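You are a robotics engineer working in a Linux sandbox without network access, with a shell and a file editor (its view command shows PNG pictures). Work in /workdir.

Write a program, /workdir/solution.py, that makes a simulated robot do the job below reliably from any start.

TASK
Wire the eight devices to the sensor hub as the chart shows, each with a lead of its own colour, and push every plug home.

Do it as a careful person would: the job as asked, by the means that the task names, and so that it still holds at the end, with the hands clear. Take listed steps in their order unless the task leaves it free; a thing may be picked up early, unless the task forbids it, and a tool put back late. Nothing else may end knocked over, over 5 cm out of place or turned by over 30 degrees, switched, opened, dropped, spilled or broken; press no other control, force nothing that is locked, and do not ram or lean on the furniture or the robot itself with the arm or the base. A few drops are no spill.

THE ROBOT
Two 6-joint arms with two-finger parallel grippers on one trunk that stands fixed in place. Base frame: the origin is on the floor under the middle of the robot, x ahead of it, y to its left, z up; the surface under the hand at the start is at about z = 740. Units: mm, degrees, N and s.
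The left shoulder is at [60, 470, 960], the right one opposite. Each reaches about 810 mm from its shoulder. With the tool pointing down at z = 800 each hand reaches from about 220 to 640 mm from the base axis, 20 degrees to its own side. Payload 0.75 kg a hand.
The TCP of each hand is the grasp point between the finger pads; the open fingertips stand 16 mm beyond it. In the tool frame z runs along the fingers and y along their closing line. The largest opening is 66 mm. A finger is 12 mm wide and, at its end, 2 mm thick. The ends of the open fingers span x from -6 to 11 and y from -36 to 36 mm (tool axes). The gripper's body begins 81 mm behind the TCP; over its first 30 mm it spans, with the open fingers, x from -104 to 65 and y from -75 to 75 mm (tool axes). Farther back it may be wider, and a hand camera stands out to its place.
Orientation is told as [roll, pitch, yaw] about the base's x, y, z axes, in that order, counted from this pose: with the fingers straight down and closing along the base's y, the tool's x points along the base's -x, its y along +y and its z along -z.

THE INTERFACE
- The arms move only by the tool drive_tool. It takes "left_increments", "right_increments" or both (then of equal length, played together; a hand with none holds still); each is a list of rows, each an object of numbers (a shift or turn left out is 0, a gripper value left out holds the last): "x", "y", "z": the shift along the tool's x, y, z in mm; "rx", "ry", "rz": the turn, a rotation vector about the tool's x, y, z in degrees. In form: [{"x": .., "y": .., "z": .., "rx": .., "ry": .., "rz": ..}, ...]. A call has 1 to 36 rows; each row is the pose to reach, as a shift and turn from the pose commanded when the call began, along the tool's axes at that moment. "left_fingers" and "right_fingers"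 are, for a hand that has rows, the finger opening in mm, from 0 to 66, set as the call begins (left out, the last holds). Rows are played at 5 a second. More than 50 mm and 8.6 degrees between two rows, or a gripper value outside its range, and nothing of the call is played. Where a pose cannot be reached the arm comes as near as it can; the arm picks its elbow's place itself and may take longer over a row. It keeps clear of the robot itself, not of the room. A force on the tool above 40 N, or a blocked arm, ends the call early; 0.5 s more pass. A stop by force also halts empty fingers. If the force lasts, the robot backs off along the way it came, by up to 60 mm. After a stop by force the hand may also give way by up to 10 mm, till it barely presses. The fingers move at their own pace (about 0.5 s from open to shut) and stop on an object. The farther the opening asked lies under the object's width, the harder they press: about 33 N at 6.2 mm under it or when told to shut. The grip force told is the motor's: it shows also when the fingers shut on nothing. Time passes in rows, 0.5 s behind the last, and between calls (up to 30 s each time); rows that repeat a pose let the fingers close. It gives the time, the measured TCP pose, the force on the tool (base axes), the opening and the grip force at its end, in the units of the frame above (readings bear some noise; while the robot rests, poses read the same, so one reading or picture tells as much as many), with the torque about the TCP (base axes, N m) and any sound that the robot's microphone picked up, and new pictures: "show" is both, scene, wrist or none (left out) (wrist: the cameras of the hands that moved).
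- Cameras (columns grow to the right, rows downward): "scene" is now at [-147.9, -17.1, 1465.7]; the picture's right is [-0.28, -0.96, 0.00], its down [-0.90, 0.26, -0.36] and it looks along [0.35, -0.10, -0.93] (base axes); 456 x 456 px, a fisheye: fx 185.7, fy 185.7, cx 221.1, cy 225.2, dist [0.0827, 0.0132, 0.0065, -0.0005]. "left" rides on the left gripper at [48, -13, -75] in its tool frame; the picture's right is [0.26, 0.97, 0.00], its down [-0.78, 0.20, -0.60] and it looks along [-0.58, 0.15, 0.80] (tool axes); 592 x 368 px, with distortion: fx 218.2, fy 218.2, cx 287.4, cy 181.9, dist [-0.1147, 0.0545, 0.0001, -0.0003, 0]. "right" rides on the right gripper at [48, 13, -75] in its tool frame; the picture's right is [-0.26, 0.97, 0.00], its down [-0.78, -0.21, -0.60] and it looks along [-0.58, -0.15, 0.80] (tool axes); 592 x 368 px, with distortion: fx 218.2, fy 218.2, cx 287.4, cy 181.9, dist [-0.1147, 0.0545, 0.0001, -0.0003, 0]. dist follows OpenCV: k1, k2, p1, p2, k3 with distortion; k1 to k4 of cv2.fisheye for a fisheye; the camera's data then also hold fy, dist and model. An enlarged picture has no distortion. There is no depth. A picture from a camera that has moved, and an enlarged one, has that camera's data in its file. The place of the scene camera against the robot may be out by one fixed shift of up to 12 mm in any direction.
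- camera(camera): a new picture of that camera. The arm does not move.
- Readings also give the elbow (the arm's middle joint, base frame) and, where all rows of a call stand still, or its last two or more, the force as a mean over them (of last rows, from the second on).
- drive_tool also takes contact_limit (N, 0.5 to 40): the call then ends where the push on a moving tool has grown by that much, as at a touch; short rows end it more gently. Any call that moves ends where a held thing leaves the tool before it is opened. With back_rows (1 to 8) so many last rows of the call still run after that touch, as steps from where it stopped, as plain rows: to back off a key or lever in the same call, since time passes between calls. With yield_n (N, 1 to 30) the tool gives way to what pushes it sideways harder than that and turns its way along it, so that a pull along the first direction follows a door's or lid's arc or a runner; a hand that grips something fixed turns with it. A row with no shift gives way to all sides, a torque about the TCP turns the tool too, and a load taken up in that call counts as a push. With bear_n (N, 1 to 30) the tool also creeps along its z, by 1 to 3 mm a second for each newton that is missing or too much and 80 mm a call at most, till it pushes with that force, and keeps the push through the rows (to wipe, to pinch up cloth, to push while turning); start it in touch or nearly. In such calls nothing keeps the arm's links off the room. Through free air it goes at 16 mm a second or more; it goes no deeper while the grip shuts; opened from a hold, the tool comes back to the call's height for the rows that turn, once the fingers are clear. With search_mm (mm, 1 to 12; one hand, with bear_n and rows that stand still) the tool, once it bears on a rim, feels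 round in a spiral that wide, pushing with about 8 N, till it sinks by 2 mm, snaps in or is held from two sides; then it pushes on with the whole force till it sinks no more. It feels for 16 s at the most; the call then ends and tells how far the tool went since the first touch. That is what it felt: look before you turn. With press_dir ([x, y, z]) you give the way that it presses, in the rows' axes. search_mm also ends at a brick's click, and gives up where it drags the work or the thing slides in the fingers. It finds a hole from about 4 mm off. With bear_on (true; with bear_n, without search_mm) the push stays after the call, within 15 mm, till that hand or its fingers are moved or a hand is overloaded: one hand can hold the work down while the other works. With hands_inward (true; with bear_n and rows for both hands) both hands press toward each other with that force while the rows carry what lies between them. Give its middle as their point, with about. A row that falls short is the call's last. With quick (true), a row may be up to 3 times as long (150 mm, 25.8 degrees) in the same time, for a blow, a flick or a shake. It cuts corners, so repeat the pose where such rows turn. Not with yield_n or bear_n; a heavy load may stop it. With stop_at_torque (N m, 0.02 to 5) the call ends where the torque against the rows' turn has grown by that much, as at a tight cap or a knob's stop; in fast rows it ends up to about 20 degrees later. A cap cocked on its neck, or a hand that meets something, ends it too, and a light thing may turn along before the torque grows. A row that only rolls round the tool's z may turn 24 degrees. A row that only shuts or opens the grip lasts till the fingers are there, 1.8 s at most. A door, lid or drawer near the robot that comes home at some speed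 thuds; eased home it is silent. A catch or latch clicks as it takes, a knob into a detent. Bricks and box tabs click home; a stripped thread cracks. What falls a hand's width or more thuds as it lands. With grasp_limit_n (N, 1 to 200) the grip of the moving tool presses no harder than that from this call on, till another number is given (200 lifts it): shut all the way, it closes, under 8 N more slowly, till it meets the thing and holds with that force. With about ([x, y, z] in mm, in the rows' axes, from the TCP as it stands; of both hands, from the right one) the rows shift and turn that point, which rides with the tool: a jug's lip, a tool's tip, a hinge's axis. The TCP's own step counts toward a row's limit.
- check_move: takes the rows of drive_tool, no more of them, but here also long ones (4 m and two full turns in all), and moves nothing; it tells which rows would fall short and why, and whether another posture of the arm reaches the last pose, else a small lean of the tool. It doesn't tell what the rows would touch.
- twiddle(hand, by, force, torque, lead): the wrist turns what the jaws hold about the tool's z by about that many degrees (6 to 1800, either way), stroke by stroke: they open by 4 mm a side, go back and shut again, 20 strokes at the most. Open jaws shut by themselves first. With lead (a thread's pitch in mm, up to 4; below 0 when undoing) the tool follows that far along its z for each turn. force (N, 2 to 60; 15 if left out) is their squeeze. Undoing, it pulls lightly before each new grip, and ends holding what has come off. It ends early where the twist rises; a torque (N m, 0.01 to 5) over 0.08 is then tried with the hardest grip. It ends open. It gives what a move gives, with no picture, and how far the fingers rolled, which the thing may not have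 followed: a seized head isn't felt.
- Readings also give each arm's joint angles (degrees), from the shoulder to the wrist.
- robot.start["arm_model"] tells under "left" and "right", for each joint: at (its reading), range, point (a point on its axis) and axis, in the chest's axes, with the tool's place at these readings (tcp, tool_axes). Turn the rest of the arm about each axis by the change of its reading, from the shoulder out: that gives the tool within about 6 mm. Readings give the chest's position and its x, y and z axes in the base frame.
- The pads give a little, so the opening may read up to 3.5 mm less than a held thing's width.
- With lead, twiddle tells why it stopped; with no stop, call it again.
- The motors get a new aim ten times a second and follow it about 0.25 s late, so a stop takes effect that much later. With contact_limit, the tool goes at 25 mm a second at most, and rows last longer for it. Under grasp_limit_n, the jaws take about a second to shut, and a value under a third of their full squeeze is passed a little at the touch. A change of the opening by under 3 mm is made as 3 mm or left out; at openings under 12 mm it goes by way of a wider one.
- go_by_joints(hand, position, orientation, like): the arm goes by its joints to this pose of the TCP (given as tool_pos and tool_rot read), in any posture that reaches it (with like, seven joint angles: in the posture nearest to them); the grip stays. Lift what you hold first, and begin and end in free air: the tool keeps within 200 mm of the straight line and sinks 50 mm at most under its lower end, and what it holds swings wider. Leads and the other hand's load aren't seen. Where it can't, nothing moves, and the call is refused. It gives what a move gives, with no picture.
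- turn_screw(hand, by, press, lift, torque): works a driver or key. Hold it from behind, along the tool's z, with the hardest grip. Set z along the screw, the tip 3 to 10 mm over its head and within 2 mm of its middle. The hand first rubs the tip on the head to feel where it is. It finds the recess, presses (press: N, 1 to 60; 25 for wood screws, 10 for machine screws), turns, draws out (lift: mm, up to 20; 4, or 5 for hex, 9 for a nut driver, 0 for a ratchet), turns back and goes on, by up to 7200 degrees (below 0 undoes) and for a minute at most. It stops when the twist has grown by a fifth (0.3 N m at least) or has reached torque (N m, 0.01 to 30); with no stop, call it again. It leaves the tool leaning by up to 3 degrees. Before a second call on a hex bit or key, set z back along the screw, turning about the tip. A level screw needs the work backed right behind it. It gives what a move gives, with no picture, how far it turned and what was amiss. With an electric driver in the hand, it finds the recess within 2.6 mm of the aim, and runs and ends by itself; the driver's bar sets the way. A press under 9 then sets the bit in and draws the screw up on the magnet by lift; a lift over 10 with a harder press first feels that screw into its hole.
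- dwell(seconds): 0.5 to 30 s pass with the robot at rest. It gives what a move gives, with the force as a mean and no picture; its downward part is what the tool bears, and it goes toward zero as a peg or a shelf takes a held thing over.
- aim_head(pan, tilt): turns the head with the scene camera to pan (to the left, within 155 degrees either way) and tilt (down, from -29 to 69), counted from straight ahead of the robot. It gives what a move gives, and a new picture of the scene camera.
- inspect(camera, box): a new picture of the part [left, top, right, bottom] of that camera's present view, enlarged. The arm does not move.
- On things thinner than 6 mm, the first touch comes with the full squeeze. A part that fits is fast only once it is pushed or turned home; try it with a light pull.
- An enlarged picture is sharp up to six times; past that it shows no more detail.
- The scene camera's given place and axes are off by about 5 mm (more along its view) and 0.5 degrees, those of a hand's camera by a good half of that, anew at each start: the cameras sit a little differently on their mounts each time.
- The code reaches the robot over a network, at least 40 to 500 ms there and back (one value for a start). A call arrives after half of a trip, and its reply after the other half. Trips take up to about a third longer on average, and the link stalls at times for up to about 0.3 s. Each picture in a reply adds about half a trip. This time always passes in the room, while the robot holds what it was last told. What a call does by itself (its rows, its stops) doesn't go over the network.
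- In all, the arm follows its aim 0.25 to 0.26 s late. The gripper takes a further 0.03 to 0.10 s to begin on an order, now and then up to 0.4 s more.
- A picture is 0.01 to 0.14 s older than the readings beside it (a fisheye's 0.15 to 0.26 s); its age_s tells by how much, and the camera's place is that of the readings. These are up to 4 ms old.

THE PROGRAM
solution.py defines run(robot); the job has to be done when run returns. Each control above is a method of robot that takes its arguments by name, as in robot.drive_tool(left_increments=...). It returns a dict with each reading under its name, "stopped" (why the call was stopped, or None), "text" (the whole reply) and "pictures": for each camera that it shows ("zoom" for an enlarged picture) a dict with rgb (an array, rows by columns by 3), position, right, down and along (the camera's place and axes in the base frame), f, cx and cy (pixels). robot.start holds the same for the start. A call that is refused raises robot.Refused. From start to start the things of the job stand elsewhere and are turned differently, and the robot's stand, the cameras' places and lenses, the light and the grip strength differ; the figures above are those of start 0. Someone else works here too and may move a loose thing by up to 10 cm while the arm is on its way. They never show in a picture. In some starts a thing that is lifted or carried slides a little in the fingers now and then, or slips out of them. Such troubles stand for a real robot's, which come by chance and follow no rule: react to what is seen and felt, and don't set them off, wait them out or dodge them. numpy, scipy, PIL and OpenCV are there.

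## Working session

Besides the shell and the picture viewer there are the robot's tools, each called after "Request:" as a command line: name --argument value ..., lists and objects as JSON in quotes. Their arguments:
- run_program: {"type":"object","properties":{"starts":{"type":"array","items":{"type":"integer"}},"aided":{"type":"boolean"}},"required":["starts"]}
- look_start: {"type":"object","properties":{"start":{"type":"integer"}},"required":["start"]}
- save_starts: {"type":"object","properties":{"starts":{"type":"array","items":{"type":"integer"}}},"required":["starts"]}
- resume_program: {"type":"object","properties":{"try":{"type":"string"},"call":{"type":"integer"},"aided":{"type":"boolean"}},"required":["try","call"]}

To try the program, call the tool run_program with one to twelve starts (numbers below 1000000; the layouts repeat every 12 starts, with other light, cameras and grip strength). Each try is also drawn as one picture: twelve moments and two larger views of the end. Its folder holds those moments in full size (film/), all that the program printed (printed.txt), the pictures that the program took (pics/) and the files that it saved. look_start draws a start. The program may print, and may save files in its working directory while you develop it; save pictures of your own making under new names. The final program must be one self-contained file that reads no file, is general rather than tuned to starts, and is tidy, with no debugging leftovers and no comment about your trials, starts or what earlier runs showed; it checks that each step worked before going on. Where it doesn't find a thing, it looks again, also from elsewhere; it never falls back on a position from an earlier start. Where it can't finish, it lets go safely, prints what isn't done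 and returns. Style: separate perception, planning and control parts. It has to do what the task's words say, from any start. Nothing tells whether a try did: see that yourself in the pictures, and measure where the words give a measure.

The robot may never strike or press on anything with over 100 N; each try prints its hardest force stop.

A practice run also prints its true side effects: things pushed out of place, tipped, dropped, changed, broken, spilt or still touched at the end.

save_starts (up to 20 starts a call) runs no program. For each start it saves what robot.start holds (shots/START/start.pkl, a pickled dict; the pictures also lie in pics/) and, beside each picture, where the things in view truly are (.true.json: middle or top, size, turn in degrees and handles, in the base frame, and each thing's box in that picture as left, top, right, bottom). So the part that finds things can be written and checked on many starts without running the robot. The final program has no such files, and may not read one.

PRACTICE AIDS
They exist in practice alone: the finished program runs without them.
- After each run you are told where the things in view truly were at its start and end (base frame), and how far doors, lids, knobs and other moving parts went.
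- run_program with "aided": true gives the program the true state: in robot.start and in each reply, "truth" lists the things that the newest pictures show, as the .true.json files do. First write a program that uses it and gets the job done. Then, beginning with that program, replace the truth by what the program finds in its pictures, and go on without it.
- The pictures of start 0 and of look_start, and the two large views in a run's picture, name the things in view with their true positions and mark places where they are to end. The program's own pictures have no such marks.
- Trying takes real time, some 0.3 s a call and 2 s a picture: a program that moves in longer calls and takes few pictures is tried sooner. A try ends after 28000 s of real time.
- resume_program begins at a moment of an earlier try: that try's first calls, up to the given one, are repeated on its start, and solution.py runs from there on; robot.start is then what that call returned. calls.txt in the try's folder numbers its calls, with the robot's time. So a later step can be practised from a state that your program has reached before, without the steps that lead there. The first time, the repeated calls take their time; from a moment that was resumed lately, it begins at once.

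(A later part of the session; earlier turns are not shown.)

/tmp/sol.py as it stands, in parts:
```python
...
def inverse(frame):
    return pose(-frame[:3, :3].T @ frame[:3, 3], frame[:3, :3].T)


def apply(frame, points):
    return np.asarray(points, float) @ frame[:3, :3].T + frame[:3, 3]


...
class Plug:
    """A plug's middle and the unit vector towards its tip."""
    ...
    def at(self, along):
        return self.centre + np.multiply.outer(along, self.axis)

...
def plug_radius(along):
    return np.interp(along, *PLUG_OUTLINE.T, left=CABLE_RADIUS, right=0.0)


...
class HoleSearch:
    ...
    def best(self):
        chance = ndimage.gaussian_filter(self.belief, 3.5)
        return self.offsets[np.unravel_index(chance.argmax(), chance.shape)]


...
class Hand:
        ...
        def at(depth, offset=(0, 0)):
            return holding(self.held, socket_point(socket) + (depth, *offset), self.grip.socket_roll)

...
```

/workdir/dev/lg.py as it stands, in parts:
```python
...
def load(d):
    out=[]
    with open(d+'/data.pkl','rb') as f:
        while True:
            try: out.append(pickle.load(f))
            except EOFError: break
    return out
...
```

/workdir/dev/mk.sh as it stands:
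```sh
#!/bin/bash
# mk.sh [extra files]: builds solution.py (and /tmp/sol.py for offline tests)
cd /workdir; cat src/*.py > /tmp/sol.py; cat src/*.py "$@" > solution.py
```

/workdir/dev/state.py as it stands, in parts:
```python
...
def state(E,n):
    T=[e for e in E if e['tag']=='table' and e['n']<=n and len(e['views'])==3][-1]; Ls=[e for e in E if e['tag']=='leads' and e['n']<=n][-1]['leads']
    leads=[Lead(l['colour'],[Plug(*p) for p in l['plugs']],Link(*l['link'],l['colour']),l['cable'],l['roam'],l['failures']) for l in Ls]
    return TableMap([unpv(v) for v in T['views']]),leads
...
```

```bash
cd /workdir; cat src/28_close.py src/15_arm.py; cat dev/state.py dev/k3.py dev/st.sh; ls runs | tail -5
```

```text
# ======================================================================================
# Perception: a plug or a socket at close range
# ======================================================================================

def bilinear(image, pixels):
    pixels = np.asarray(pixels, np.float32)
    values = cv2.remap(image, pixels.reshape(len(pixels), -1, 2), None, cv2.INTER_LINEAR)
    return values.reshape(pixels.shape[:-1] + image.shape[2:])


class Edges:
    """How strong an edge runs across a given direction anywhere in a picture, from 0 to 1."""

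    def __init__(self, view, blur):
        image = cv2.GaussianBlur(np.log(view.rgb + np.float32(10)), (0, 0), blur)
        dv, du = (blur * slope for slope in np.gradient(image, axis=(0, 1)))
        self.tensor = np.dstack([(du * du).mean(2), 2 * (du * dv).mean(2), (dv * dv).mean(2)])

    def across(self, pixels, normals):
        """For pixels of shape (points, trials, 2) and one normal for each point."""
        weights = np.c_[normals[:, 0] ** 2, normals.prod(1), normals[:, 1] ** 2]
        slope = np.sqrt(np.maximum((bilinear(self.tensor, pixels) * weights[:, None]).sum(-1), 0))
        return slope / (slope + 0.04)


class PlugContour:
    """The rims and flanks that a plug shows to a camera above and behind it."""
    RIMS = ((27.6, 4.5), (17.3, 7.5), (6.4, 7.3), (-16.4, 4.9), (-27.5, 3.0))
    FLANKS = ((22.5, 26.5), (8.0, 16.0), (-13.0, 5.0), (-26.5, -21.0))

    @classmethod
    def curves(cls, plug, eye):
        offset = eye - plug.centre
        offset = offset - plug.axis * (offset @ plug.axis)
        up = unit(offset)
        side = np.cross(plug.axis, up)

        def surface(along, radius, angle):
            return plug.at(along) + np.reshape(radius, (-1, 1)) * (np.outer(np.cos(angle), up) + np.outer(np.sin(angle), side))

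        curves = [surface(along, radius, np.linspace(-1.15, 1.15, 16)) for along, radius in cls.RIMS]
        for ends, sign in itertools.product(cls.FLANKS, (-1, 1)):
            along = np.linspace(*ends, 8)
            radius = plug_radius(along)
            curves.append(surface(along, radius, sign * np.arccos(radius / np.linalg.norm(offset))))
        return curves

    @classmethod
    def project(cls, plug, view):
        """Pixels along the contour and the normals there."""
        curves = [view.project(curve) for curve in cls.curves(plug, view.eye)]
        tangents = unit(np.vstack([np.gradient(curve, axis=0) for curve in curves]))
        return np.vstack(curves), tangents[:, ::-1] * (1, -1)


def nearest_edges(edges, pixels, normals, reach):
    """The offset of the best edge along each normal, and its strength."""
    offsets = np.linspace(-reach, reach, 41)
    strength = edges.across(pixels[:, None] + offsets[:, None] * normals[:, None], normals)
    tops = np.pad((strength[:, 1:-1] >= strength[:, :-2]) & (strength[:, 1:-1] > strength[:, 2:]), ((0, 0), (1, 1)))
    best = (strength * tops * np.exp(-(offsets / reach) ** 2)).argmax(1)
    index = np.arange(len(pixels))
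    return offsets[best], (strength * tops)[index, best]


def fit_plug(view, guess, up, spread):
    """Fits a plug's contour to an enlarged picture.

    The spread tells how far the guess may be out: along the plug, sideways and in the
    direction up (mm), then in yaw and pitch (degrees). The score is the share of the
    contour that was found, less a little for straying from the guess.
    """
    side = unit(np.cross(up, guess.axis))
    frame = np.array([guess.axis, side, np.cross(guess.axis, side)])
    spread = np.array(spread, float)
    scale = view.focal[0] / np.linalg.norm(guess.centre - view.eye)

    def varied(values):
        return Plug(guess.centre + values[:3] @ frame, unit(np.r_[1, np.tan(np.radians(values[3:]))] @ frame))

    def settle(values):
        for window in (1.2, 0.8, 0.5, 0.35):
            pixels, normals = PlugContour.project(varied(values), view)
            offsets, strength = nearest_edges(fine, pixels, normals, window * scale)
            targets = pixels + offsets[:, None] * normals

            def errors(trial):
                return ((PlugContour.project(varied(trial), view)[0] - targets) * normals).sum(1) / scale

            slopes = np.array([errors(values + 0.1 * d) - errors(values) for d in np.eye(5)]).T / 0.1
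            misses, step = errors(values), np.zeros(5)
            for _ in range(6):
                weights = strength / (1 + ((misses + slopes @ step) / (0.3 * window)) ** 2) / 0.3 ** 2
                normal = slopes.T @ (slopes * weights[:, None]) + np.diag(spread ** -2)
                step = -np.linalg.solve(normal, slopes.T @ (weights * misses) + values / spread ** 2)
            values = values + step
        pixels, normals = PlugContour.project(varied(values), view)
        offsets, strength = nearest_edges(fine, pixels, normals, 0.5 * scale)
        share = np.mean(np.minimum(strength / 0.3, 1) * np.exp(-(offsets / (0.3 * scale)) ** 2))
        return replace(varied(values), score=float(share - 0.004 * ((values / spread) ** 2).sum()))

    coarse, fine = Edges(view, 0.35 * scale), Edges(view, max(0.11 * scale, 1.0))
    shifts = np.array(list(itertools.product(*(np.arange(-n, n + 1) / 2 for n in np.round(3.5 * spread[:2])))))
    starts = []
    for angles in itertools.product(*(np.arange(-2 * s // 3 + 1, 2 * s // 3 + 1) * 3.0 for s in spread[3:])):
        values = np.r_[0, 0, 0, angles]
        pixels, normals = PlugContour.project(varied(values), view)
        slopes = np.array([PlugContour.project(varied(values + d), view)[0] - pixels for d in np.eye(5)[:2]])
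        scores = coarse.across(pixels[:, None] + np.einsum('sk,kpc->psc', shifts, slopes), normals).mean(0)
        starts.append((scores.max(), np.r_[shifts[scores.argmax()], 0, angles]))
    starts.sort(key=lambda start: -start[0])
    return max((settle(values) for _, values in starts[:3]), key=lambda plug: plug.score)


def looks_like(view, plug, colour):
    """Whether a lying plug's body has this colour and is brighter than the table beside it."""
    body, *sides = (bilinear(view.rgb, view.project(plug.at(np.arange(-24.0, 4)) + offset))
                    for offset in (2 * Z, 13 * direction(plug.heading + 90), 13 * direction(plug.heading - 90)))
    names = [colour_name(sample) for sample in body]
    return names.count(colour) > len(names) / 3 and np.median(body.max(1)) > 1.15 * min(np.median(s.max(1)) for s in sides)


def locate(view, table, plug, colour):
    """A plug of the map as a close view shows it, or None.

    It may be some way off, lie on top of something, or be propped up by its cable.
    """
    expected = plug if plug.propped else table.tipped(plug, 0)
    trials = [(expected, spread, 0.0) for spread in ((2.5, 2.5, 1.5, 5, 2), (6, 4.5, 1.5, 11, 2), (4, 3, 5, 6, 8))]
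    trials += [(table.tipped(plug, pitch), (4, 3, 1.5, 6, 3), 0.015) for pitch in (12, 22, 32)]
    best = None
    for guess, spread, doubt in trials:
        seen = fit_plug(view, guess, Z, spread)
        if seen.score - doubt > (best.score + 0.02 if best else 0.57) and looks_like(view, seen, colour):
            best = seen
        if best and best.score > 0.72:
            break
    return best


def find_hole(view, y, plug):
    """Sideways and upward offset of a socket's hole from where it is expected, or None.

    The held plug may hide a part of it.
    """
    step, reach = 0.15, 4.5
    size, shift = int((reach + HOLE_RADIUS) / step) + 2, int(reach / step)
    grid = Grid.upright(y, SOCKET_Z, size * step, size * step, step)
    points = grid.points()
    image = cv2.GaussianBlur(np.log(view.sample(points)[0].max(2) + np.float32(10)), (0, 0), 1.3)
    sight = unit(points - view.eye)
    hidden = np.zeros(grid.shape, bool)
    for along in np.arange(5.0, PLUG_HALF - 1, 2.0):
        hidden |= np.linalg.norm(np.cross(sight, plug.at(along) - view.eye), axis=2) < plug_radius(along)
    slopes = np.array(np.gradient(image)) * ~hidden
    votes, angles = 0.0, np.radians(np.arange(0, 360, 6))
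    for outward in np.c_[np.cos(angles), np.sin(angles)]:
        slope = np.tensordot(outward, slopes, 1)
        centre = size + outward[::-1] * HOLE_RADIUS / step
        votes += cv2.getRectSubPix((np.maximum(slope, 0) / (np.abs(slope) + 0.05)).astype(np.float32),
                                   (2 * shift + 1,) * 2, tuple(centre)) / len(angles)
    i, j, score = peak(votes)
    return (grid.point(i + size - shift, j + size - shift) - socket_point(y))[1:] if score > 0.18 else None


class Kinematics:
    """An arm's six joints as its readings tell them, in the base frame."""

    def __init__(self, model, chest):
        self.used = [j for j, axis in enumerate(model['axis']) if np.any(axis)]
        self.home, self.limits = (np.array(model[key], float)[self.used] for key in ('at', 'range'))
        self.points = apply(chest, np.array(model['point'])[self.used])
        self.axes = unit(np.array(model['axis'], float)[self.used]) @ chest[:3, :3].T
        axes = Rotation.from_matrix(np.array(model['tool_axes']).T).as_matrix()
        self.tool = chest @ pose(model['tcp'], axes)

    def chain(self, joints):
        """The tool's pose, and a point and the axis of each joint."""
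        frame, points, axes = np.eye(4), [], []
        for point, axis, angle in zip(self.points, self.axes, joints - self.home):
            points.append(apply(frame, point))
            axes.append(frame[:3, :3] @ axis)
            rotation = turn(axis * angle)
            frame = frame @ pose(point - rotation @ point, rotation)
        return frame @ self.tool, np.array(points), np.array(axes)

    def forward(self, joints):
        return self.chain(joints)[0]

    def jacobian(self, joints):
        """Shift and turn of the tool for a degree of each joint."""
        tool, points, axes = self.chain(joints)
        return np.c_[np.radians(np.cross(axes, tool[:3, 3] - points)), axes].T

    def solve(self, goal, joints):
        """The joint angles near the given ones that reach the goal, or None."""
        for _ in range(80):
            step = np.linalg.solve(self.jacobian(joints), difference(goal, self.forward(joints)))
            largest = np.abs(step).max()
            joints = joints + step * min(1.0, 10.0 / max(largest, 1e-9))
            if largest < 1e-3:
                return joints
        return None

    def loads(self, joints):
        """The lever with which the weight beyond each joint turns it, as a part of the upper arm's length."""
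        tool, points, axes = self.chain(joints)
        hand = apply(tool, (0, 0, -110))
        middles = np.array([hand, (points[2] + hand) / 2, (points[3] + hand) / 2, hand, hand, hand])
        return (np.cross(middles - points, -Z) * axes).sum(1) / np.linalg.norm(self.points[2] - self.points[1])


class Calibration:
    """Where a hand truly is in the rack frame for given joint readings.

    The readings are out by an offset and a sag of each joint. These, the camera's seat on
    the hand and the place of the base are fitted to what the hand's camera sees of the rack.
    """
    SPREAD = np.r_[[2.0] * 6, [1.0] * 6, [3.0] * 3, [0.3] * 3, 12, 12, 1.0, 0.1, 0.1, 1.0]

    def __init__(self, kinematics, base, mount):
        self.kinematics, self.given_base, self.given_mount = kinematics, base, mount
        self.sights = []
        self._set(np.zeros(len(self.SPREAD)))

    def _set(self, values):
        self.values, self.offset, self.sag = values, values[:6], values[6:12]
        self.mount = self.given_mount @ small_pose(values[12:18])
        self.base = small_pose(values[18:]) @ self.given_base

    def _errors(self, joints):
        return self.offset + self.sag * self.kinematics.loads(joints)

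    def tool(self, joints):
        return self.base @ self.kinematics.forward(joints + self._errors(joints))

    def joints(self, tool, near):
        """The joint readings at which the hand has this true pose, or None."""
        true = self.kinematics.solve(inverse(self.base) @ tool, near + self._errors(near))
        return None if true is None else true - self._errors(true - self._errors(true))

    def posture(self, tool):
        """For a tool pose: the reach from shoulder to wrist, the wrist's bend, its downward part and its twist."""
        _, shoulder, elbow, _, wrist, _ = self.kinematics.points
        upper, lower = np.linalg.norm(elbow - shoulder), np.linalg.norm(wrist - elbow)
        span = apply(tool @ inverse(self.kinematics.tool), wrist) - apply(self.base, shoulder)
        reach, outward = np.linalg.norm(span), unit(span)
        up = unit(Z - outward * outward[2])
        cos = min((lower ** 2 + reach ** 2 - upper ** 2) / (2 * lower * reach), 1.0)
        sin = math.sqrt(1 - cos ** 2)
        along, below = tool[:3, 2] @ (cos * outward - sin * up), tool[:3, 2] @ (-sin * outward - cos * up)
        twist = heading_of(np.cross(tool[:3, 1], Z)) - heading_of(span)
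        return reach, math.degrees(math.acos(along)), math.degrees(math.atan2(below, along)), twist

    def place(self, view, joints):
        """The view of the hand's camera at these joint readings, in the rack frame."""
        given = self.kinematics.forward(joints) @ self.given_mount
        return view.moved(self.tool(joints) @ self.mount @ inverse(given))

    def fit(self):
        def errors(values):
            self._set(values)
            misses = [(self.place(v, q).project(p) - uv).ravel() / 0.6 for v, q, p, uv in self.sights]
            return np.concatenate(misses + [values / self.SPREAD])

        self._set(least_squares(errors, self.values, loss='soft_l1', x_scale=self.SPREAD).x)


exec(open('dev/lg.py').read())
def planner_for(E):
    L=[e for e in E if e['tag']=='log'][0]
    class R: start=pickle.load(open('shots/0/start.pkl','rb'))
    arms=[Arm(R,s) for s in('left','right')]
    for a in arms: a.calibration=Calibration(a.kinematics,inverse(pose((545.5,-30,740))),a.calibration.given_mount)
    return arms
def state(E,n):
    T=[e for e in E if e['tag']=='table' and e['n']<=n and len(e['views'])==3][-1]; Ls=[e for e in E if e['tag']=='leads' and e['n']<=n][-1]['leads']
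    leads=[Lead(l['colour'],[Plug(*p) for p in l['plugs']],Link(*l['link'],l['colour']),l['cable'],l['roam'],l['failures']) for l in Ls]
    return TableMap([unpv(v) for v in T['views']]),leads
def ps(p): return '(%.0f,%.0f,%.0f h%.0f p%.0f s%.2f)'%(*p.centre,p.heading,p.pitch,p.score) if p.socket is None else '[%d]'%p.socket
def ss(s):
    if not s: return 'None'
    g=s.grip; return ' '.join(map(str,(s.action,DEVICE_Y.index(s.lead.link.device)+1,g.arm.side,ps(s.plug),'->',s.socket if s.place is None else ps(s.place),'spot %.0f draw %.0f l%d r%d/%d hz %.1f c%.1f'%(g.overhang,g.draw,g.lean,g.roll,g.socket_roll,g.hazard,g.cost))))
exec(open('dev/state.py').read())
import multiprocessing as mp,time
def work(s):
    d='runs/024_start%d'%s; E=load(d); arms=planner_for(E)
    n=[int(l.split()[0]) for l in open(d+'/out.txt') if 'STEP seat' in l][0]
    T,leads=state(E,n); P=Planner(arms,leads); t=time.time()
    out=['%d:'%s]+['   '+ss(x) for x in P._layings_out(T,P.queue())]
    return '\n'.join(out)+'  %.0fs'%(time.time()-t)
with mp.Pool(2) as p:
    for r in p.imap(work,range(42,54)): print(r.replace(',7 h',' h').replace(' p-0','').replace(' p0','').replace(' s1.00',''))
#!/bin/bash
# st.sh run start: steps (numbered as the table maps before them) and troubles
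grep -E "STEP|TROUBLE|pop|CLOSER|Traceback|CHECK" runs/$1_start$2/out.txt | sed -E 's/the commanded pose.*//; s/\(stopped in //; s/the force on the tool passed its limit at/F/; s/\(the readings.*//; s/ s1.00//; s/,7 h/ h/g; s/spot 0 draw 0 //; s/ hazard/ hz/; s/ lean / l/; s/ roll / r/; s/ cost / c/; s/ [0-9]+s / /; s/STEP //; s/left \(/L(/; s/right \(/R(/' | awk '{ if ($0 ~ /->/) printf "#%d %s\n", n++, $0; else print "     " $0}' | cut -c1-130
025_start61
025_start62
025_start63
025_start64
025_start65
```

```bash
cd /workdir; bash dev/st.sh 025 59; echo; bash dev/st.sh 025 58 | tail -12; cat dev/b9.py; cat dev/lg.py
```

```text
#0 48 drag 1 L(-58,410 h11 s0.85) -> (-110,399 h-18) spot -149 draw 0 l0 r0/0 hz 1.2 c2.7
     56 TROUBLE the fingers missed a plug
#1 63 drag 2 L(-104,245 h-31 s0.83) -> (-117,332 h4) spot -151 draw 0 l0 r0/0 hz 0.0 c1.5
     71 TROUBLE the fingers missed a plug
#2 78 drag 1 L(-146,530 h61 s0.62) -> (-137,515 h26) spot -142 draw 0 l0 r0/0 hz 0.0 c2.0
#3 95 lay 2 L(-122,341 h-29 s0.78) -> (-100,368 h-25) l10 r0/0 hz 0.0 c0.4
#4 115 lay 2 L(-168,299 h-40 s0.83) -> (-140,324 h-35) l10 r0/0 hz 0.0 c0.4
#5 133 drag 3 L(-70,164 h-20 s0.90) -> (-92,286 h-0) spot -175 draw 0 l0 r0/0 hz 0.0 c0.0
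#6 150 lay 3 L(-106,184 h-30 s0.74) -> (-80,280 h1) l18 r0/0 hz 0.0 c0.8
#7 169 lay 3 L(-92,164 h-20 s0.90) -> (-80,236 h3) l18 r0/0 hz 0.0 c0.8
#8 188 drag 2 L(-98,368 h-20 s0.82) -> (-104,440 h31) spot -174 draw 0 l0 r0/0 hz 1.5 c3.0
#9 205 drag 1 L(-102,458 h21 s0.85) -> (-104,462 h1) spot -176 draw 0 l0 r0/0 hz 0.0 c0.0
#10 222 drag 2 L(-104,322 h-19 s0.80) -> (-106,305 h-11) spot -174 draw 0 l0 r0/0 hz 0.0 c0.0
#11 241 drag 8 R(-44,-400 h9 s0.85) -> (-96,-473 h-4) spot -175 draw 0 l0 r0/0 hz 0.0 c0.0
#12 257 lay 8 R(-94,-415 h11 s0.83) -> (-90,-452 h-2) l10 r0/0 hz 0.0 c0.4
#13 275 lay 8 R(-94,-373 h11 s0.86) -> (-90,-408 h0) l10 r0/0 hz 0.0 c0.5
#14 294 drag 7 R(-66,-290 h22 s0.81) -> (-91,-364 h0) spot -175 draw 0 l0 r0/0 hz 0.0 c0.0
#15 311 lay 7 R(-96,-312 h18 s0.67) -> (-90,-368 h-2) l10 r0/0 hz 0.8 c1.1
     316 TROUBLE the fingers landed on something
#16 323 lay 7 R(-96,-312 h18 s0.72) -> (-90,-368 h-2) spot -22 draw 0 l10 r0/0 hz 0.0 c1.9
#17 342 lay 7 R(-90,-292 h12 s0.81) -> (-80,-324 h4) l18 r0/0 hz 0.0 c0.8
#18 360 lay 6 R(-96,-158 h-20 s0.90) -> (-60,-100 h-2) l10 r0/0 hz 0.0 c4.0
#19 379 lay 6 R(-69,-116 h-9 s0.72) -> (-70,-44 h12) l10 r0/0 hz 0.1 c1.9
#20 398 drag 6 R(-64,-61 h20 s0.80) -> (-95,-278 h1) spot -167 draw 0 l0 r0/0 hz 0.0 c0.5
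#21 415 drag 6 R(-110,-198 h30 s0.77) -> (-101,-252 h21) spot -173 draw 0 l0 r0/0 hz 0.0 c0.0
#22 432 lay 6 R(-112,-206 h31 s0.74) -> (-100,-280 h0) l10 r0/0 hz 0.0 c0.3
#23 451 lay 6 R(-117,-164 h20 s0.88) -> (-100,-236 h0) l10 r0/0 hz 0.0 c0.4
#24 470 lay 6 R(-82,-256 h2 s0.79) -> (-80,-280 h2) l18 r0/0 hz 0.0 c0.7
     475 TROUBLE the fingers landed on something
#25 482 lay 6 R(-82,-256 h1 s0.79) -> (-80,-280 h1) spot -9 draw 0 l10 r0/0 hz 0.0 c1.5
#26 501 drag 5 R(-184,-108 h42 s0.80) -> (-161,-38 h0) spot -127 draw 0 l0 r0/0 hz 0.0 c3.0
#27 518 seat 4 L(-114,56 h-10 s0.86) -> 195.0 l25 r0/0 hz 0.0 c0.0
#28 545 seat 4 L(-74,-6 h-50 s0.83) -> 126.0 l28 r0/0 hz 0.0 c0.6
#29 571 seat 5 R(-168,-121 h-39 s0.78) -> 54.0 l25 r0/35 hz 0.0 c2.6
#30 601 seat 5 R(-148,-150 h-60 s0.83) -> -195.0 l25 r0/0 hz 0.0 c0.0
#31 628 lay 8 R(-88,-409 h-1 s0.83) -> (-80,-424 h-4) spot -9 draw 0 l10 r0/0 hz 0.0 c4.7
#32 646 seat 6 R(-76,-280 h0 s0.79) -> -126.0 l22 r0/0 hz 0.0 c0.1
#33 674 seat 6 R(-86,-290 h-60 s0.87) -> -265.0 l25 r0/0 hz 0.0 c0.0
#34 701 seat 3 L(-84,236 h10 s0.82) -> -18.0 l28 r0/-35 hz 0.0 c3.9
#35 728 seat 3 L(-57,252 h58 s0.81) -> 265.0 l25 r-8/0 hz 0.0 c1.8
#36 756 seat 7 R(-80,-326 h-0 s0.83) -> -54.0 l19 r0/16 hz 0.0 c0.8
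#37 783 seat 7 R(-50,-319 h-51 s0.87) -> -335.0 l25 r8/0 hz 0.0 c1.8
#38 811 seat 2 L(-104,322 h-2 s0.81) -> 18.0 l28 r0/-29 hz 0.0 c2.3
#39 840 seat 2 L(-81,362 h63 s0.54) -> 335.0 l25 r0/0 hz 0.1 c0.1
     845 TROUBLE the fingers landed on something
#40 852 seat 2 L(-82,359 h67 s0.53) -> 335.0 l25 r0/0 hz 3.0 c3.0
     857 TROUBLE the fingers landed on something
#41 864 seat 2 L(-80,358 h63 s0.61) -> 335.0 l25 r0/0 hz 2.0 c2.0
     869 TROUBLE the fingers landed on something
#42 876 seat 8 R(-69,-422 h-9 s0.83) -> -90.0 l19 r0/8 hz 0.3 c1.2
#43 902 seat 8 R(-110,-334 h-60 s0.84) -> -405.0 l22 r8/0 hz 0.0 c1.8
#44 931 seat 1 L(-99,365 h70 s0.69) -> 90.0 l25 r0/-16 hz 0.1 c0.5
     937 TROUBLE the fingers landed on something
#45 944 lay 1 L(-100,365 h77 s0.69) -> (-140,404 h50) spot -9 draw 0 l10 r0/0 hz 0.2 c2.3
#46 963 seat 1 L(-152,402 h79 s0.87) -> 90.0 l25 r0/-16 hz 0.0 c0.4
#47 990 seat 1 L(-134,317 h89 s0.82) -> 405.0 l25 r0/0 hz 0.0 c0.0
     1019 CLOSER 314.0
     1024 CLOSER 176.5
#48 1032 seat 2 L(-110,132 h0 s0.49) -> 335.0 spot 0 draw 34 l25 r0/0 hz 0.3 c1.2
     1034 TROUBLE a plug is not where it was seen
#49 1041 seat 2 L(-94,131 h0 s0.50) -> 335.0 spot 0 draw 34 l32 r0/0 hz 0.0 c1.9
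     1043 TROUBLE a plug is not where it was seen
     1050 CLOSER 131.0
     1055 CLOSER 176.5

     668 CLOSER 380.0
#28 673 lay 1 L(-62,239 h-158 s0.57) -> (-120,404 h50) spot 11 draw 0 l0 r8/0 hz 2.1 c10.0
     683 TROUBLE the fingers missed a plug
     690 CLOSER 239.0
     695 CLOSER 247.5
#29 703 seat 8 R(-90,-408 h10 s0.85) -> -90.0 l16 r0/8 hz 0.0 c1.2
#30 730 seat 8 R(-124,-360 h-60 s0.89) -> -405.0 l25 r0/0 hz 0.0 c0.1
     759 CLOSER 239.0
     764 CLOSER 247.5
     772 CLOSER 239.0
     777 CLOSER 247.5
#31 785 push 3 left [265] -> 265.0 l25 r0/0 hz 0.0 c0.0
# b9.py RUN start first last ycentre: a part of consecutive table maps, with the step drawn in
exec(open('dev/lg.py').read())
import re
d=f'runs/{sys.argv[1]}_start{sys.argv[2]}'; E=[e for e in load(d) if e['tag']=='table' and len(e['views'])==3]
S=[l for l in open(d+'/out.txt') if 'STEP' in l]; ims=[]; yc=float(sys.argv[4])
for k in map(int,sys.argv[3].split(',')):
    if k>=len(S): continue
    n=int(S[k].split()[0]); e=[e for e in E if e['n']<=n][-1]
    g=Grid.level(-175,yc,170,165,0.9,PLUG_RADIUS)
    im=mosaic([unpv(v) for v in e['views']],g)[0]
    im=np.clip(255*(im/min(255,np.percentile(im,99.7)))**0.8,0,255).astype(np.uint8)[...,::-1].copy()
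    P=re.findall(r'\((-?\d+),(-?\d+),',S[k]); px=[tuple(int(v) for v in g.pixel(np.array([float(a),float(b),0]))[::-1]) for a,b in P]
    cv2.circle(im,px[0],4,(0,0,255),-1)
    if len(px)>1: cv2.arrowedLine(im,px[0],px[1],(0,0,255),1)
    w=S[k].split(); cv2.putText(im,'#%d %s %s sp%s'%(k,w[3],w[4],w[w.index('spot')+1]),(5,15),0,.5,(0,255,0)); ims.append(im)
while len(ims)%4: ims.append(ims[0]*0)
cv2.imwrite('/tmp/m.png',np.vstack([np.hstack(ims[i:i+4]) for i in range(0,len(ims),4)]))
import pickle,sys,numpy as np
exec(open('/tmp/sol.py').read())
np.set_printoptions(suppress=True,linewidth=200,precision=2)
def load(d):
    out=[]
    with open(d+'/data.pkl','rb') as f:
        while True:
            try: out.append(pickle.load(f))
            except EOFError: break
    return out
def reading(r,side): return pose(r[side+'_tool_pos'],Rotation.from_euler('xyz',r[side+'_tool_rot'],degrees=True).as_matrix()@FINGERS_DOWN)
def unpv(d):
    v=View.__new__(View); v.__dict__.update(d); v.rgb=cv2.imdecode(d['rgb'],1); return v
def aims(L):
    st=L['start']; aim={s:reading(st,s) for s in('left','right')}
    for n,(name,k,r) in enumerate(L['log'],1):
        if name=='go_by_joints': aim[k['hand']]=pose(k['position'],FINGERS_DOWN)
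        if name=='drive_tool':
            s='left' if 'left_increments' in k else 'right'
            row=k[s+'_increments'][-1]; aim[s]=aim[s]@small_pose(np.array([row.get(c,0) for c in('x','y','z','rx','ry','rz')]))
            yield n,s,aim[s],r,k
            if r['stopped']: aim[s]=reading(r,s)
```

```bash
cd /workdir; for s in $(seq 54 65); do echo -n "$s: steps $(grep -c STEP runs/025_start$s/out.txt) seat $(grep -c 'STEP seat' runs/025_start$s/out.txt) lay $(grep -c 'STEP lay' runs/025_start$s/out.txt) drag $(grep -c 'STEP drag' runs/025_start$s/out.txt) | "; grep TROUBLE runs/025_start$s/out.txt | sed -E 's/.*TROUBLE //; s/\(stopped.*//' | cut -c1-40 | sort | uniq -c | tr -s ' ' | tr '\n' ';'; echo; done; cat dev/rec.py | head -120
```

```text
54: steps 56 seat 18 lay 21 drag 16 |  1 a plug has shifted in the fingers; 1 a plug rests on its tip; 3 the fingers landed on something; 1 the fingers missed a plug; 1 the right arm was stopped ;
55: steps 55 seat 19 lay 22 drag 11 |  1 a cable holds the hand back; 1 a plug has shifted in the fingers; 1 a plug rests on its tip; 1 the fingers landed on something; 1 the left arm was stopped ; 1 the right arm was stopped ;
56: steps 42 seat 16 lay 14 drag 11 | 
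57: steps 65 seat 18 lay 30 drag 16 |  1 a plug has shifted in the fingers; 1 the fingers landed on something; 1 the fingers missed a plug;
58: steps 32 seat 15 lay 12 drag 4 |  1 the fingers missed a plug;
59: steps 50 seat 21 lay 17 drag 12 |  2 a plug is not where it was seen; 6 the fingers landed on something; 2 the fingers missed a plug;
60: steps 42 seat 16 lay 13 drag 13 | 
61: steps 44 seat 17 lay 14 drag 11 |  1 a cable holds the hand back; 1 the fingers landed on something; 1 the left arm was stopped ;
62: steps 46 seat 16 lay 15 drag 15 | 
63: steps 41 seat 20 lay 11 drag 9 |  2 a plug is not where it was seen; 3 the fingers missed a plug;
64: steps 49 seat 16 lay 19 drag 14 |  1 a plug is not where it was seen; 5 the fingers landed on something;
65: steps 46 seat 16 lay 19 drag 11 | 


import pickle, time, traceback, random
np.set_printoptions(suppress=True,linewidth=200,precision=2)
class Rec:
    def __init__(s,robot): s._r=robot; s.start=robot.start; s.Refused=robot.Refused; s.n=0; s.clock=0; s.last=robot.start; s.log=[]
    def __getattr__(s,n):
        f=getattr(s._r,n)
        def g(**k):
            r=f(**k); s.n+=1; s.clock=r.get('clock',s.clock)
            if 'left_tool_pos' in r: s.last=r
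            s.log.append((n,k,{a:b for a,b in r.items() if a not in('pictures','arm_model')}))
            h=[l for l in r.get('text','').split('\n') if 'heard' in l]
            if h or r.get('stopped'): note('   !',h,r.get('stopped'))
            return r
        return g
G={}
def note(*a):
    if 'out' not in G: G['out']=open('out.txt','w')
    print(G['robot'].n,'%.0fs'%G['robot'].clock,*a,file=G['out'],flush=True)
def keep(tag,**k):
    if 'data' not in G: G['data']=open('data.pkl','wb')
    pickle.dump(dict(tag=tag,n=G['robot'].n,**k),G['data']); G['data'].flush()
def pv(v): return dict(v.__dict__,rgb=cv2.imencode('.png',v.rgb)[1])
def pl(p): return (p.centre,p.axis,p.score,p.socket)
def ps(p): return '(%.0f,%.0f,%.0f h%.0f s%.2f)'%(*p.centre,p.heading,p.score) if p.socket is None else '[%d]'%p.socket
def pleads(L): return [dict(colour=l.colour,plugs=[pl(p) for p in l.plugs],link=l.link and (l.link.device,l.link.port),cable=l.cable,roam=l.roam,failures=l.failures) for l in L]
def hook(owner,name,before=None,after=None):
    d=owner if isinstance(owner,dict) else None; f=d[name] if d else getattr(owner,name)
    def g(*a,**k):
        if before: before(*a,**k)
        r=f(*a,**k)
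        if after: after(r,*a,**k)
        return r
    if d: d[name]=g
    else: setattr(owner,name,g)
def _fit(r,v,g,up,sp): keep('fit',view=pv(v),guess=pl(g),up=up,spread=sp,result=pl(r),truth=G['robot'].last.get('truth')); note('  fit',r.centre-g.centre,np.degrees(r.axis-g.axis),'z %.1f score %.2f'%(r.centre[2],r.score))
hook(globals(),'fit_plug',after=_fit)
hook(globals(),'find_hole',after=lambda r,v,y,p:note('  hole',r,'tip',p.at(27.5)-socket_point(y)))
hook(TableMap,'__init__',before=lambda s,views:keep('table',truth=[r.get('truth') for _,_,r in G['robot'].log[-3:]],views=[pv(v) for v in views],leads=pleads(G['job'].leads)))
def _leads(r,job,*a,**k):
    keep('leads',leads=pleads(job.leads))
    note('leads',' | '.join('%d:'%(DEVICE_Y.index(l.link.device)+1)+' '.join(map(ps,l.plugs))+(' ?' if l.cable is None else '') for l in sorted(job.leads,key=lambda l:-l.link.device) if l.loose()))
hook(Job,'track_leads',after=_leads); hook(Job,'find_leads',after=_leads); hook(Job,'look_closer',before=lambda j,y:note('CLOSER',y))
hook(Job,'__init__',before=lambda s,r:G.update(job=s))
hook(Hand,'calibrate',after=lambda r,h,*a:note('calibrated',[len(s[2]) for s in h.arm.calibration.sights],h.arm.calibration.values))
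def _step(j,s):
    g=s.grip; note('STEP',s.action,DEVICE_Y.index(s.lead.link.device)+1,g.arm.side,ps(s.plug),'->',s.socket if s.place is None else ps(s.place),'spot %.0f draw %.0f lean %d roll %d/%d hazard %.1f cost %.1f'%(g.overhang*np.sign(g.spot[0,3]),g.draw,g.lean,g.roll,g.socket_roll,g.hazard,g.cost))
hook(Job,'perform',before=_step)
hook(Hand,'approach',after=lambda r,h,p,*a:p.propped and note('  propped',p.pitch))
hook(Hand,'take',after=lambda r,h,*a:note('  width',h.arm.width,G['robot'].last[h.arm.side+'_grasp_force']))
hook(Planner,'standing_out',after=lambda r,p,t,l:r and note('OUT',[(q.socket,round(d,1)) for _,q,d in r]))
hook(Hand,'_sight',after=lambda r,h,*a:note('  held dlean %.1f'%(lean_for(h.held)-h.grip.lean),h.held.centre-h.grip.held().centre))
hook(Hand,'seat',after=lambda r,h,*a:note('SEATED'))
def _F(a): return np.array(G['robot'].last[a.side+'_ft_force'])
hook(Arm,'move',after=lambda r,a,*g,**k:note('    move',g[-1][:3,3],'miss',r,'F',_F(a),'trim',a.motors.trim[:3],'j4 %.0f'%a.joints[4]))
hook(Arm,'press',after=lambda r,a,st,pt:note('    press',st[-1][1],'tip',apply(a.tool,pt),'F',_F(a),'lead %.0f'%np.linalg.norm(a.aim[:3,3]-a.reading[:3,3])))
hook(Trouble,'__init__',before=lambda s,*a:note('TROUBLE',*a))
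_run=run
def run(robot):
    G['robot']=robot=Rec(robot)
    try: _run(robot)
    except Exception: note(traceback.format_exc()); raise
    finally: keep('log',log=robot.log,start={k:v for k,v in robot.start.items() if k!='pictures'}); note('END')
```

```bash
cd /workdir; bash dev/mk.sh >/dev/null; python dev/b9.py 025 59 38,39,41,44,45,46,47,48 340
```

```text
(no output)
```

View /tmp/m.png

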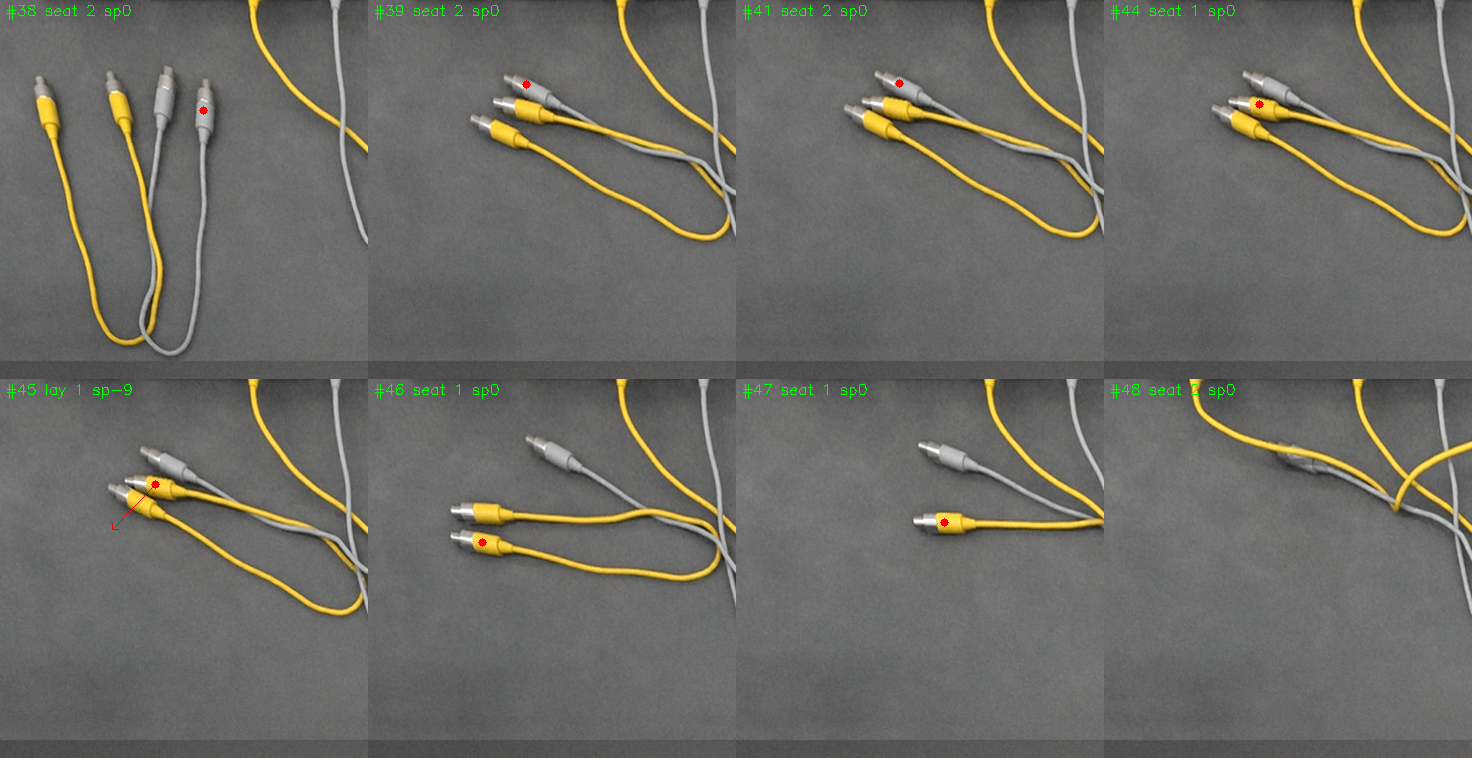

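```bash
cd /workdir; cat > dev/n1.py <<'E'
exec(open('dev/state.py').read())
import re,glob,multiprocessing as mp
def work(d):
    E=[e for e in load(d) if e['tag']=='leads']; L=open(d+'/out.txt').read().split('\n'); out=[]
    idx=[i for i,l in enumerate(L) if 'STEP' in l]+[len(L)]
    for a,b in zip(idx,idx[1:]):
        w=L[a].split(); n=int(w[0])
        if w[3] not in('seat','lay'): continue
        sp=float(w[w.index('spot')+1])
        if abs(sp)>25: continue
        c=np.array(list(map(float,re.findall(r'\((-?\d+),(-?\d+),',L[a])[0])))
        P=[Plug(*p) for l in [e for e in E if e['n']<=n][-1]['leads'] for p in l['plugs'] if p[3] is None and p[2]>0]
        me=min(P,key=lambda p:np.linalg.norm(p.centre[:2]-c))
        if np.linalg.norm(me.centre[:2]-c)>3: continue
        al=np.arange(-27.5,27.5,1.0); best=(99,99)
        for p in P:
            if p is me: continue
            q=apply(inverse(me.frame),p.at(al)); m=np.abs(q[:,0]-sp-2)<9
            if m.any():
                g=np.abs(q[m,1])-plug_radius(al[m]); k=g.argmin(); best=min(best,(g[k],plug_radius(al[m])[k]))
        T=[l.split('TROUBLE')[1][:30] for l in L[a:b] if 'TROUBLE' in l]
        out.append((best[0],best[1],sp,float(w[w.index('hazard')+1]),int(w[w.index('roll')+1].split('/')[0]),T[0] if T else '',d[5:],n))
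    return out
with mp.Pool(2) as p: R=sum(p.map(work,sorted(glob.glob('runs/02[345]_*'))),[])
print(len(R))
for r in sorted(R):
    if r[0]<17 or 'landed' in r[5]: print('%.1f r%.1f sp%d hz%.1f roll%d %s %s %d'%r)
for lo,hi in((0,11),(11,13),(13,15),(15,17),(17,20),(20,25),(25,100)):
    s=[r for r in R if lo<=r[0]<hi]; print(lo,hi,len(s),sum('landed' in r[5] for r in s),sum(bool(r[5]) for r in s))
E
python dev/n1.py
```

```text
821
-2.5 r3.4 sp11 hz0.9 roll-8  the fingers missed a plug 024_start51 856
8.0 r7.5 sp-9 hz2.9 roll0  the fingers landed on somethi 025_start64 120
8.0 r7.2 sp11 hz2.7 roll0  the fingers landed on somethi 024_start52 883
8.5 r7.5 sp0 hz2.5 roll0  the fingers landed on somethi 025_start64 109
9.2 r7.2 sp0 hz1.6 roll0  024_start49 635
9.2 r7.5 sp0 hz1.4 roll0  the fingers landed on somethi 024_start42 560
9.3 r7.5 sp0 hz1.4 roll0  024_start49 235
9.4 r7.5 sp0 hz1.5 roll0  024_start47 206
9.4 r7.5 sp0 hz1.7 roll0  the fingers landed on somethi 025_start64 64
9.5 r7.2 sp0 hz1.4 roll0  025_start58 642
9.5 r7.2 sp0 hz1.4 roll0  025_start54 1009
9.6 r7.2 sp0 hz1.5 roll0  the fingers landed on somethi 024_start44 697
9.6 r7.2 sp0 hz1.4 roll0  024_start46 828
9.7 r7.2 sp0 hz1.3 roll0  025_start64 496
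9.8 r7.2 sp11 hz1.6 roll0  025_start64 132
10.1 r7.5 sp-9 hz1.2 roll0  025_start64 75
10.1 r7.5 sp0 hz0.9 roll0  the fingers landed on somethi 025_start64 302
10.1 r7.5 sp0 hz0.9 roll0  025_start57 765
10.3 r7.5 sp0 hz0.8 roll0  the fingers landed on somethi 025_start59 311
10.3 r7.5 sp0 hz1.0 roll0  025_start55 100
10.3 r7.5 sp0 hz0.7 roll0  025_start61 100
10.3 r7.5 sp0 hz0.8 roll0  025_start57 729
10.4 r7.5 sp0 hz0.7 roll0  024_start43 118
10.4 r7.2 sp0 hz0.8 roll0  025_start62 536
10.4 r7.5 sp0 hz0.9 roll0  024_start49 270
10.4 r7.5 sp0 hz1.1 roll0  the fingers landed on somethi 024_start50 393
10.5 r7.5 sp0 hz0.9 roll0  the fingers landed on somethi 024_start52 427
10.5 r7.5 sp0 hz0.9 roll0  the fingers landed on somethi 024_start52 531
10.5 r7.2 sp0 hz0.9 roll0  025_start56 654
10.5 r7.2 sp0 hz1.0 roll0  024_start49 338
10.5 r7.5 sp0 hz0.5 roll0  025_start62 482
10.6 r7.5 sp0 hz0.4 roll0  025_start58 158
10.7 r7.5 sp0 hz3.0 roll0  the fingers landed on somethi 025_start59 852
10.7 r7.5 sp0 hz0.4 roll0  025_start65 282
10.8 r7.5 sp0 hz0.4 roll0  025_start56 492
10.8 r7.5 sp0 hz0.3 roll0  025_start64 386
10.8 r7.5 sp0 hz0.3 roll0  025_start59 876
10.8 r7.5 sp-9 hz0.4 roll0  024_start44 708
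10.9 r7.5 sp0 hz0.3 roll0  025_start54 666
11.0 r7.5 sp0 hz0.4 roll0  024_start51 627
11.0 r7.5 sp0 hz0.3 roll0  025_start63 116
11.0 r7.2 sp0 hz0.3 roll0  024_start43 890
11.0 r7.2 sp0 hz0.3 roll0  025_start65 822
11.1 r7.2 sp0 hz0.4 roll0  024_start44 743
11.1 r7.5 sp-22 hz0.3 roll0  024_start52 439
11.2 r7.2 sp0 hz0.2 roll0  025_start65 488
11.3 r7.5 sp0 hz0.3 roll0  024_start51 365
11.3 r7.2 sp0 hz0.2 roll0  025_start56 418
11.3 r7.2 sp0 hz0.2 roll0  024_start49 479
11.4 r7.5 sp0 hz2.2 roll0  024_start50 422
11.4 r7.5 sp0 hz0.2 roll0  024_start51 491
11.4 r7.5 sp0 hz0.6 roll0  025_start62 116
11.5 r7.5 sp0 hz0.3 roll0  024_start47 135
11.5 r7.2 sp0 hz0.3 roll0  024_start51 769
11.6 r7.5 sp0 hz0.0 roll0  025_start65 66
11.6 r7.5 sp0 hz0.0 roll0  025_start58 101
11.6 r7.5 sp0 hz0.0 roll0  025_start56 347
11.7 r7.5 sp-22 hz0.0 roll0  024_start49 199
11.8 r7.5 sp0 hz0.3 roll0  the fingers landed on somethi 025_start57 259
11.8 r7.5 sp0 hz0.0 roll0  025_start60 115
11.8 r7.5 sp0 hz0.0 roll0  025_start63 82
11.8 r7.5 sp0 hz0.0 roll0  025_start57 596
11.8 r7.5 sp0 hz0.0 roll0  024_start51 547
11.8 r7.5 sp0 hz0.0 roll0  024_start51 83
11.9 r7.5 sp0 hz0.0 roll0  025_start64 440
11.9 r7.5 sp0 hz0.0 roll0  024_start45 486
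12.1 r7.5 sp0 hz0.0 roll0  024_start43 364
12.1 r7.5 sp0 hz2.0 roll0  the fingers landed on somethi 024_start52 544
12.1 r7.2 sp0 hz0.0 roll0  025_start62 790
12.1 r7.5 sp-9 hz0.0 roll0  025_start59 482
12.2 r7.5 sp0 hz0.1 roll0  the fingers landed on somethi 025_start59 931
12.2 r7.5 sp0 hz0.0 roll0  025_start54 953
12.2 r7.5 sp0 hz0.0 roll0  025_start60 773
12.2 r7.5 sp0 hz0.0 roll0  the fingers landed on somethi 024_start43 525
12.2 r7.2 sp0 hz0.0 roll0  the fingers landed on somethi 025_start59 470
12.2 r7.5 sp0 hz0.0 roll0  024_start43 789
12.3 r7.5 sp0 hz0.0 roll0  025_start63 170
12.3 r7.5 sp0 hz0.0 roll0  025_start61 151
12.3 r7.2 sp0 hz0.0 roll0  025_start57 118
12.4 r7.5 sp0 hz0.0 roll0  024_start49 80
12.4 r7.5 sp0 hz0.1 roll0  the fingers landed on somethi 024_start53 655
12.4 r7.5 sp11 hz0.0 roll0  the fingers landed on somethi 025_start54 318
12.5 r7.2 sp0 hz0.0 roll0  024_start48 413
12.5 r7.5 sp0 hz0.0 roll0  024_start52 165
12.6 r7.5 sp0 hz0.0 roll0  025_start63 564
12.6 r7.5 sp0 hz0.0 roll0  025_start54 484
12.6 r7.5 sp0 hz0.0 roll0  024_start48 183
12.6 r7.2 sp0 hz0.0 roll0  025_start55 927
12.6 r7.5 sp0 hz0.0 roll0  024_start53 133
12.7 r7.2 sp0 hz0.0 roll0  025_start54 727
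12.7 r7.5 sp0 hz0.0 roll0  025_start62 65
12.7 r7.5 sp-9 hz0.2 roll0  025_start59 944
12.7 r7.2 sp0 hz0.0 roll0  024_start50 606
12.7 r7.5 sp0 hz0.1 roll0  the fingers landed on somethi 025_start59 840
12.7 r7.2 sp0 hz0.0 roll0  the fingers landed on somethi 025_start61 404
12.7 r7.2 sp-9 hz0.0 roll0  025_start61 416
12.8 r7.5 sp0 hz0.5 roll0  the fingers landed on somethi 025_start64 523
12.8 r7.5 sp0 hz2.0 roll0  the fingers landed on somethi 025_start59 864
12.8 r7.2 sp0 hz0.0 roll0  025_start65 526
12.9 r7.2 sp0 hz0.0 roll0  025_start57 466
12.9 r7.5 sp0 hz0.1 roll0  024_start51 681
13.0 r7.5 sp0 hz0.0 roll0  025_start65 118
13.0 r7.2 sp0 hz0.0 roll0  025_start60 505
13.1 r7.2 sp0 hz0.0 roll0  025_start57 747
13.1 r7.5 sp0 hz0.0 roll0  024_start53 601
13.1 r7.5 sp0 hz0.0 roll0  the fingers landed on somethi 025_start54 306
13.1 r7.5 sp0 hz0.0 roll0  024_start45 664
13.2 r7.2 sp-22 hz1.7 roll0  024_start42 663
13.3 r7.5 sp0 hz0.0 roll0  025_start55 348
13.4 r7.5 sp0 hz0.0 roll0  024_start53 219
13.4 r7.2 sp0 hz0.0 roll0  025_start62 951
13.5 r7.5 sp0 hz2.0 roll0  024_start46 423
13.5 r7.5 sp0 hz0.0 roll0  the fingers landed on somethi 024_start46 399
13.6 r7.5 sp11 hz0.0 roll0  the fingers landed on somethi 024_start46 411
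13.6 r6.0 sp0 hz0.0 roll0  024_start46 167
13.6 r7.5 sp0 hz0.0 roll0  024_start47 333
13.7 r7.5 sp0 hz0.0 roll0  025_start64 638
13.7 r7.5 sp11 hz0.0 roll0  the fingers landed on somethi 025_start54 330
13.8 r7.5 sp0 hz0.0 roll0  024_start46 667
13.9 r7.5 sp0 hz2.0 roll0  025_start54 342
13.9 r4.3 sp0 hz0.3 roll0  025_start60 665
13.9 r7.5 sp0 hz0.0 roll0  025_start59 150
14.0 r7.5 sp0 hz0.0 roll0  024_start48 64
14.1 r7.5 sp0 hz0.1 roll0  025_start59 379
14.2 r7.5 sp0 hz0.0 roll0  025_start62 518
14.3 r7.5 sp0 hz0.0 roll0  024_start50 355
14.3 r7.5 sp0 hz0.0 roll0  025_start61 240
14.5 r7.5 sp0 hz0.0 roll0  024_start45 541
14.6 r7.5 sp0 hz0.0 roll0  024_start52 82
14.7 r7.2 sp0 hz0.0 roll0  024_start47 577
14.8 r7.5 sp0 hz0.0 roll0  025_start57 1207
15.0 r7.0 sp-22 hz0.0 roll0  024_start43 538
15.0 r7.5 sp0 hz0.0 roll0  024_start42 504
15.2 r7.5 sp0 hz0.0 roll0  024_start42 1176
15.2 r7.2 sp0 hz0.0 roll0  025_start56 473
15.4 r7.5 sp0 hz0.0 roll0  025_start56 103
15.5 r7.2 sp0 hz0.0 roll0  025_start55 840
15.6 r7.2 sp0 hz0.2 roll0  024_start45 99
15.6 r7.5 sp0 hz0.0 roll0  024_start42 364
15.7 r7.2 sp0 hz0.0 roll0  025_start57 430
15.8 r7.2 sp0 hz0.0 roll0  025_start61 520
15.8 r7.5 sp0 hz0.0 roll0  025_start57 359
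16.0 r7.5 sp0 hz0.0 roll0  024_start42 207
16.1 r7.2 sp0 hz0.0 roll0  025_start64 920
16.1 r7.2 sp0 hz0.0 roll0  025_start65 562
16.1 r4.7 sp0 hz0.0 roll0  025_start64 183
16.2 r3.8 sp-22 hz0.2 roll0  025_start64 314
16.3 r7.5 sp0 hz0.0 roll0  025_start60 433
16.4 r7.2 sp0 hz0.0 roll0  024_start47 785
16.4 r4.9 sp-22 hz0.0 roll0  024_start42 572
16.5 r4.5 sp-22 hz0.0 roll0  024_start52 557
16.6 r7.5 sp0 hz0.0 roll0  024_start50 117
16.7 r7.5 sp0 hz0.0 roll0  025_start63 509
16.8 r7.5 sp0 hz0.0 roll0  025_start59 646
16.8 r7.5 sp0 hz0.0 roll0  025_start64 585
16.8 r4.3 sp0 hz0.0 roll8  025_start57 802
99.0 r99.0 sp-9 hz0.2 roll0  the fingers landed on somethi 024_start42 1073
99.0 r99.0 sp0 hz6.0 roll-8  the fingers landed on somethi 024_start45 701
0 11 38 12 12
11 13 63 11 11
13 15 31 4 4
15 17 23 0 0
17 20 30 0 2
20 25 35 0 2
25 100 600 2 86
```

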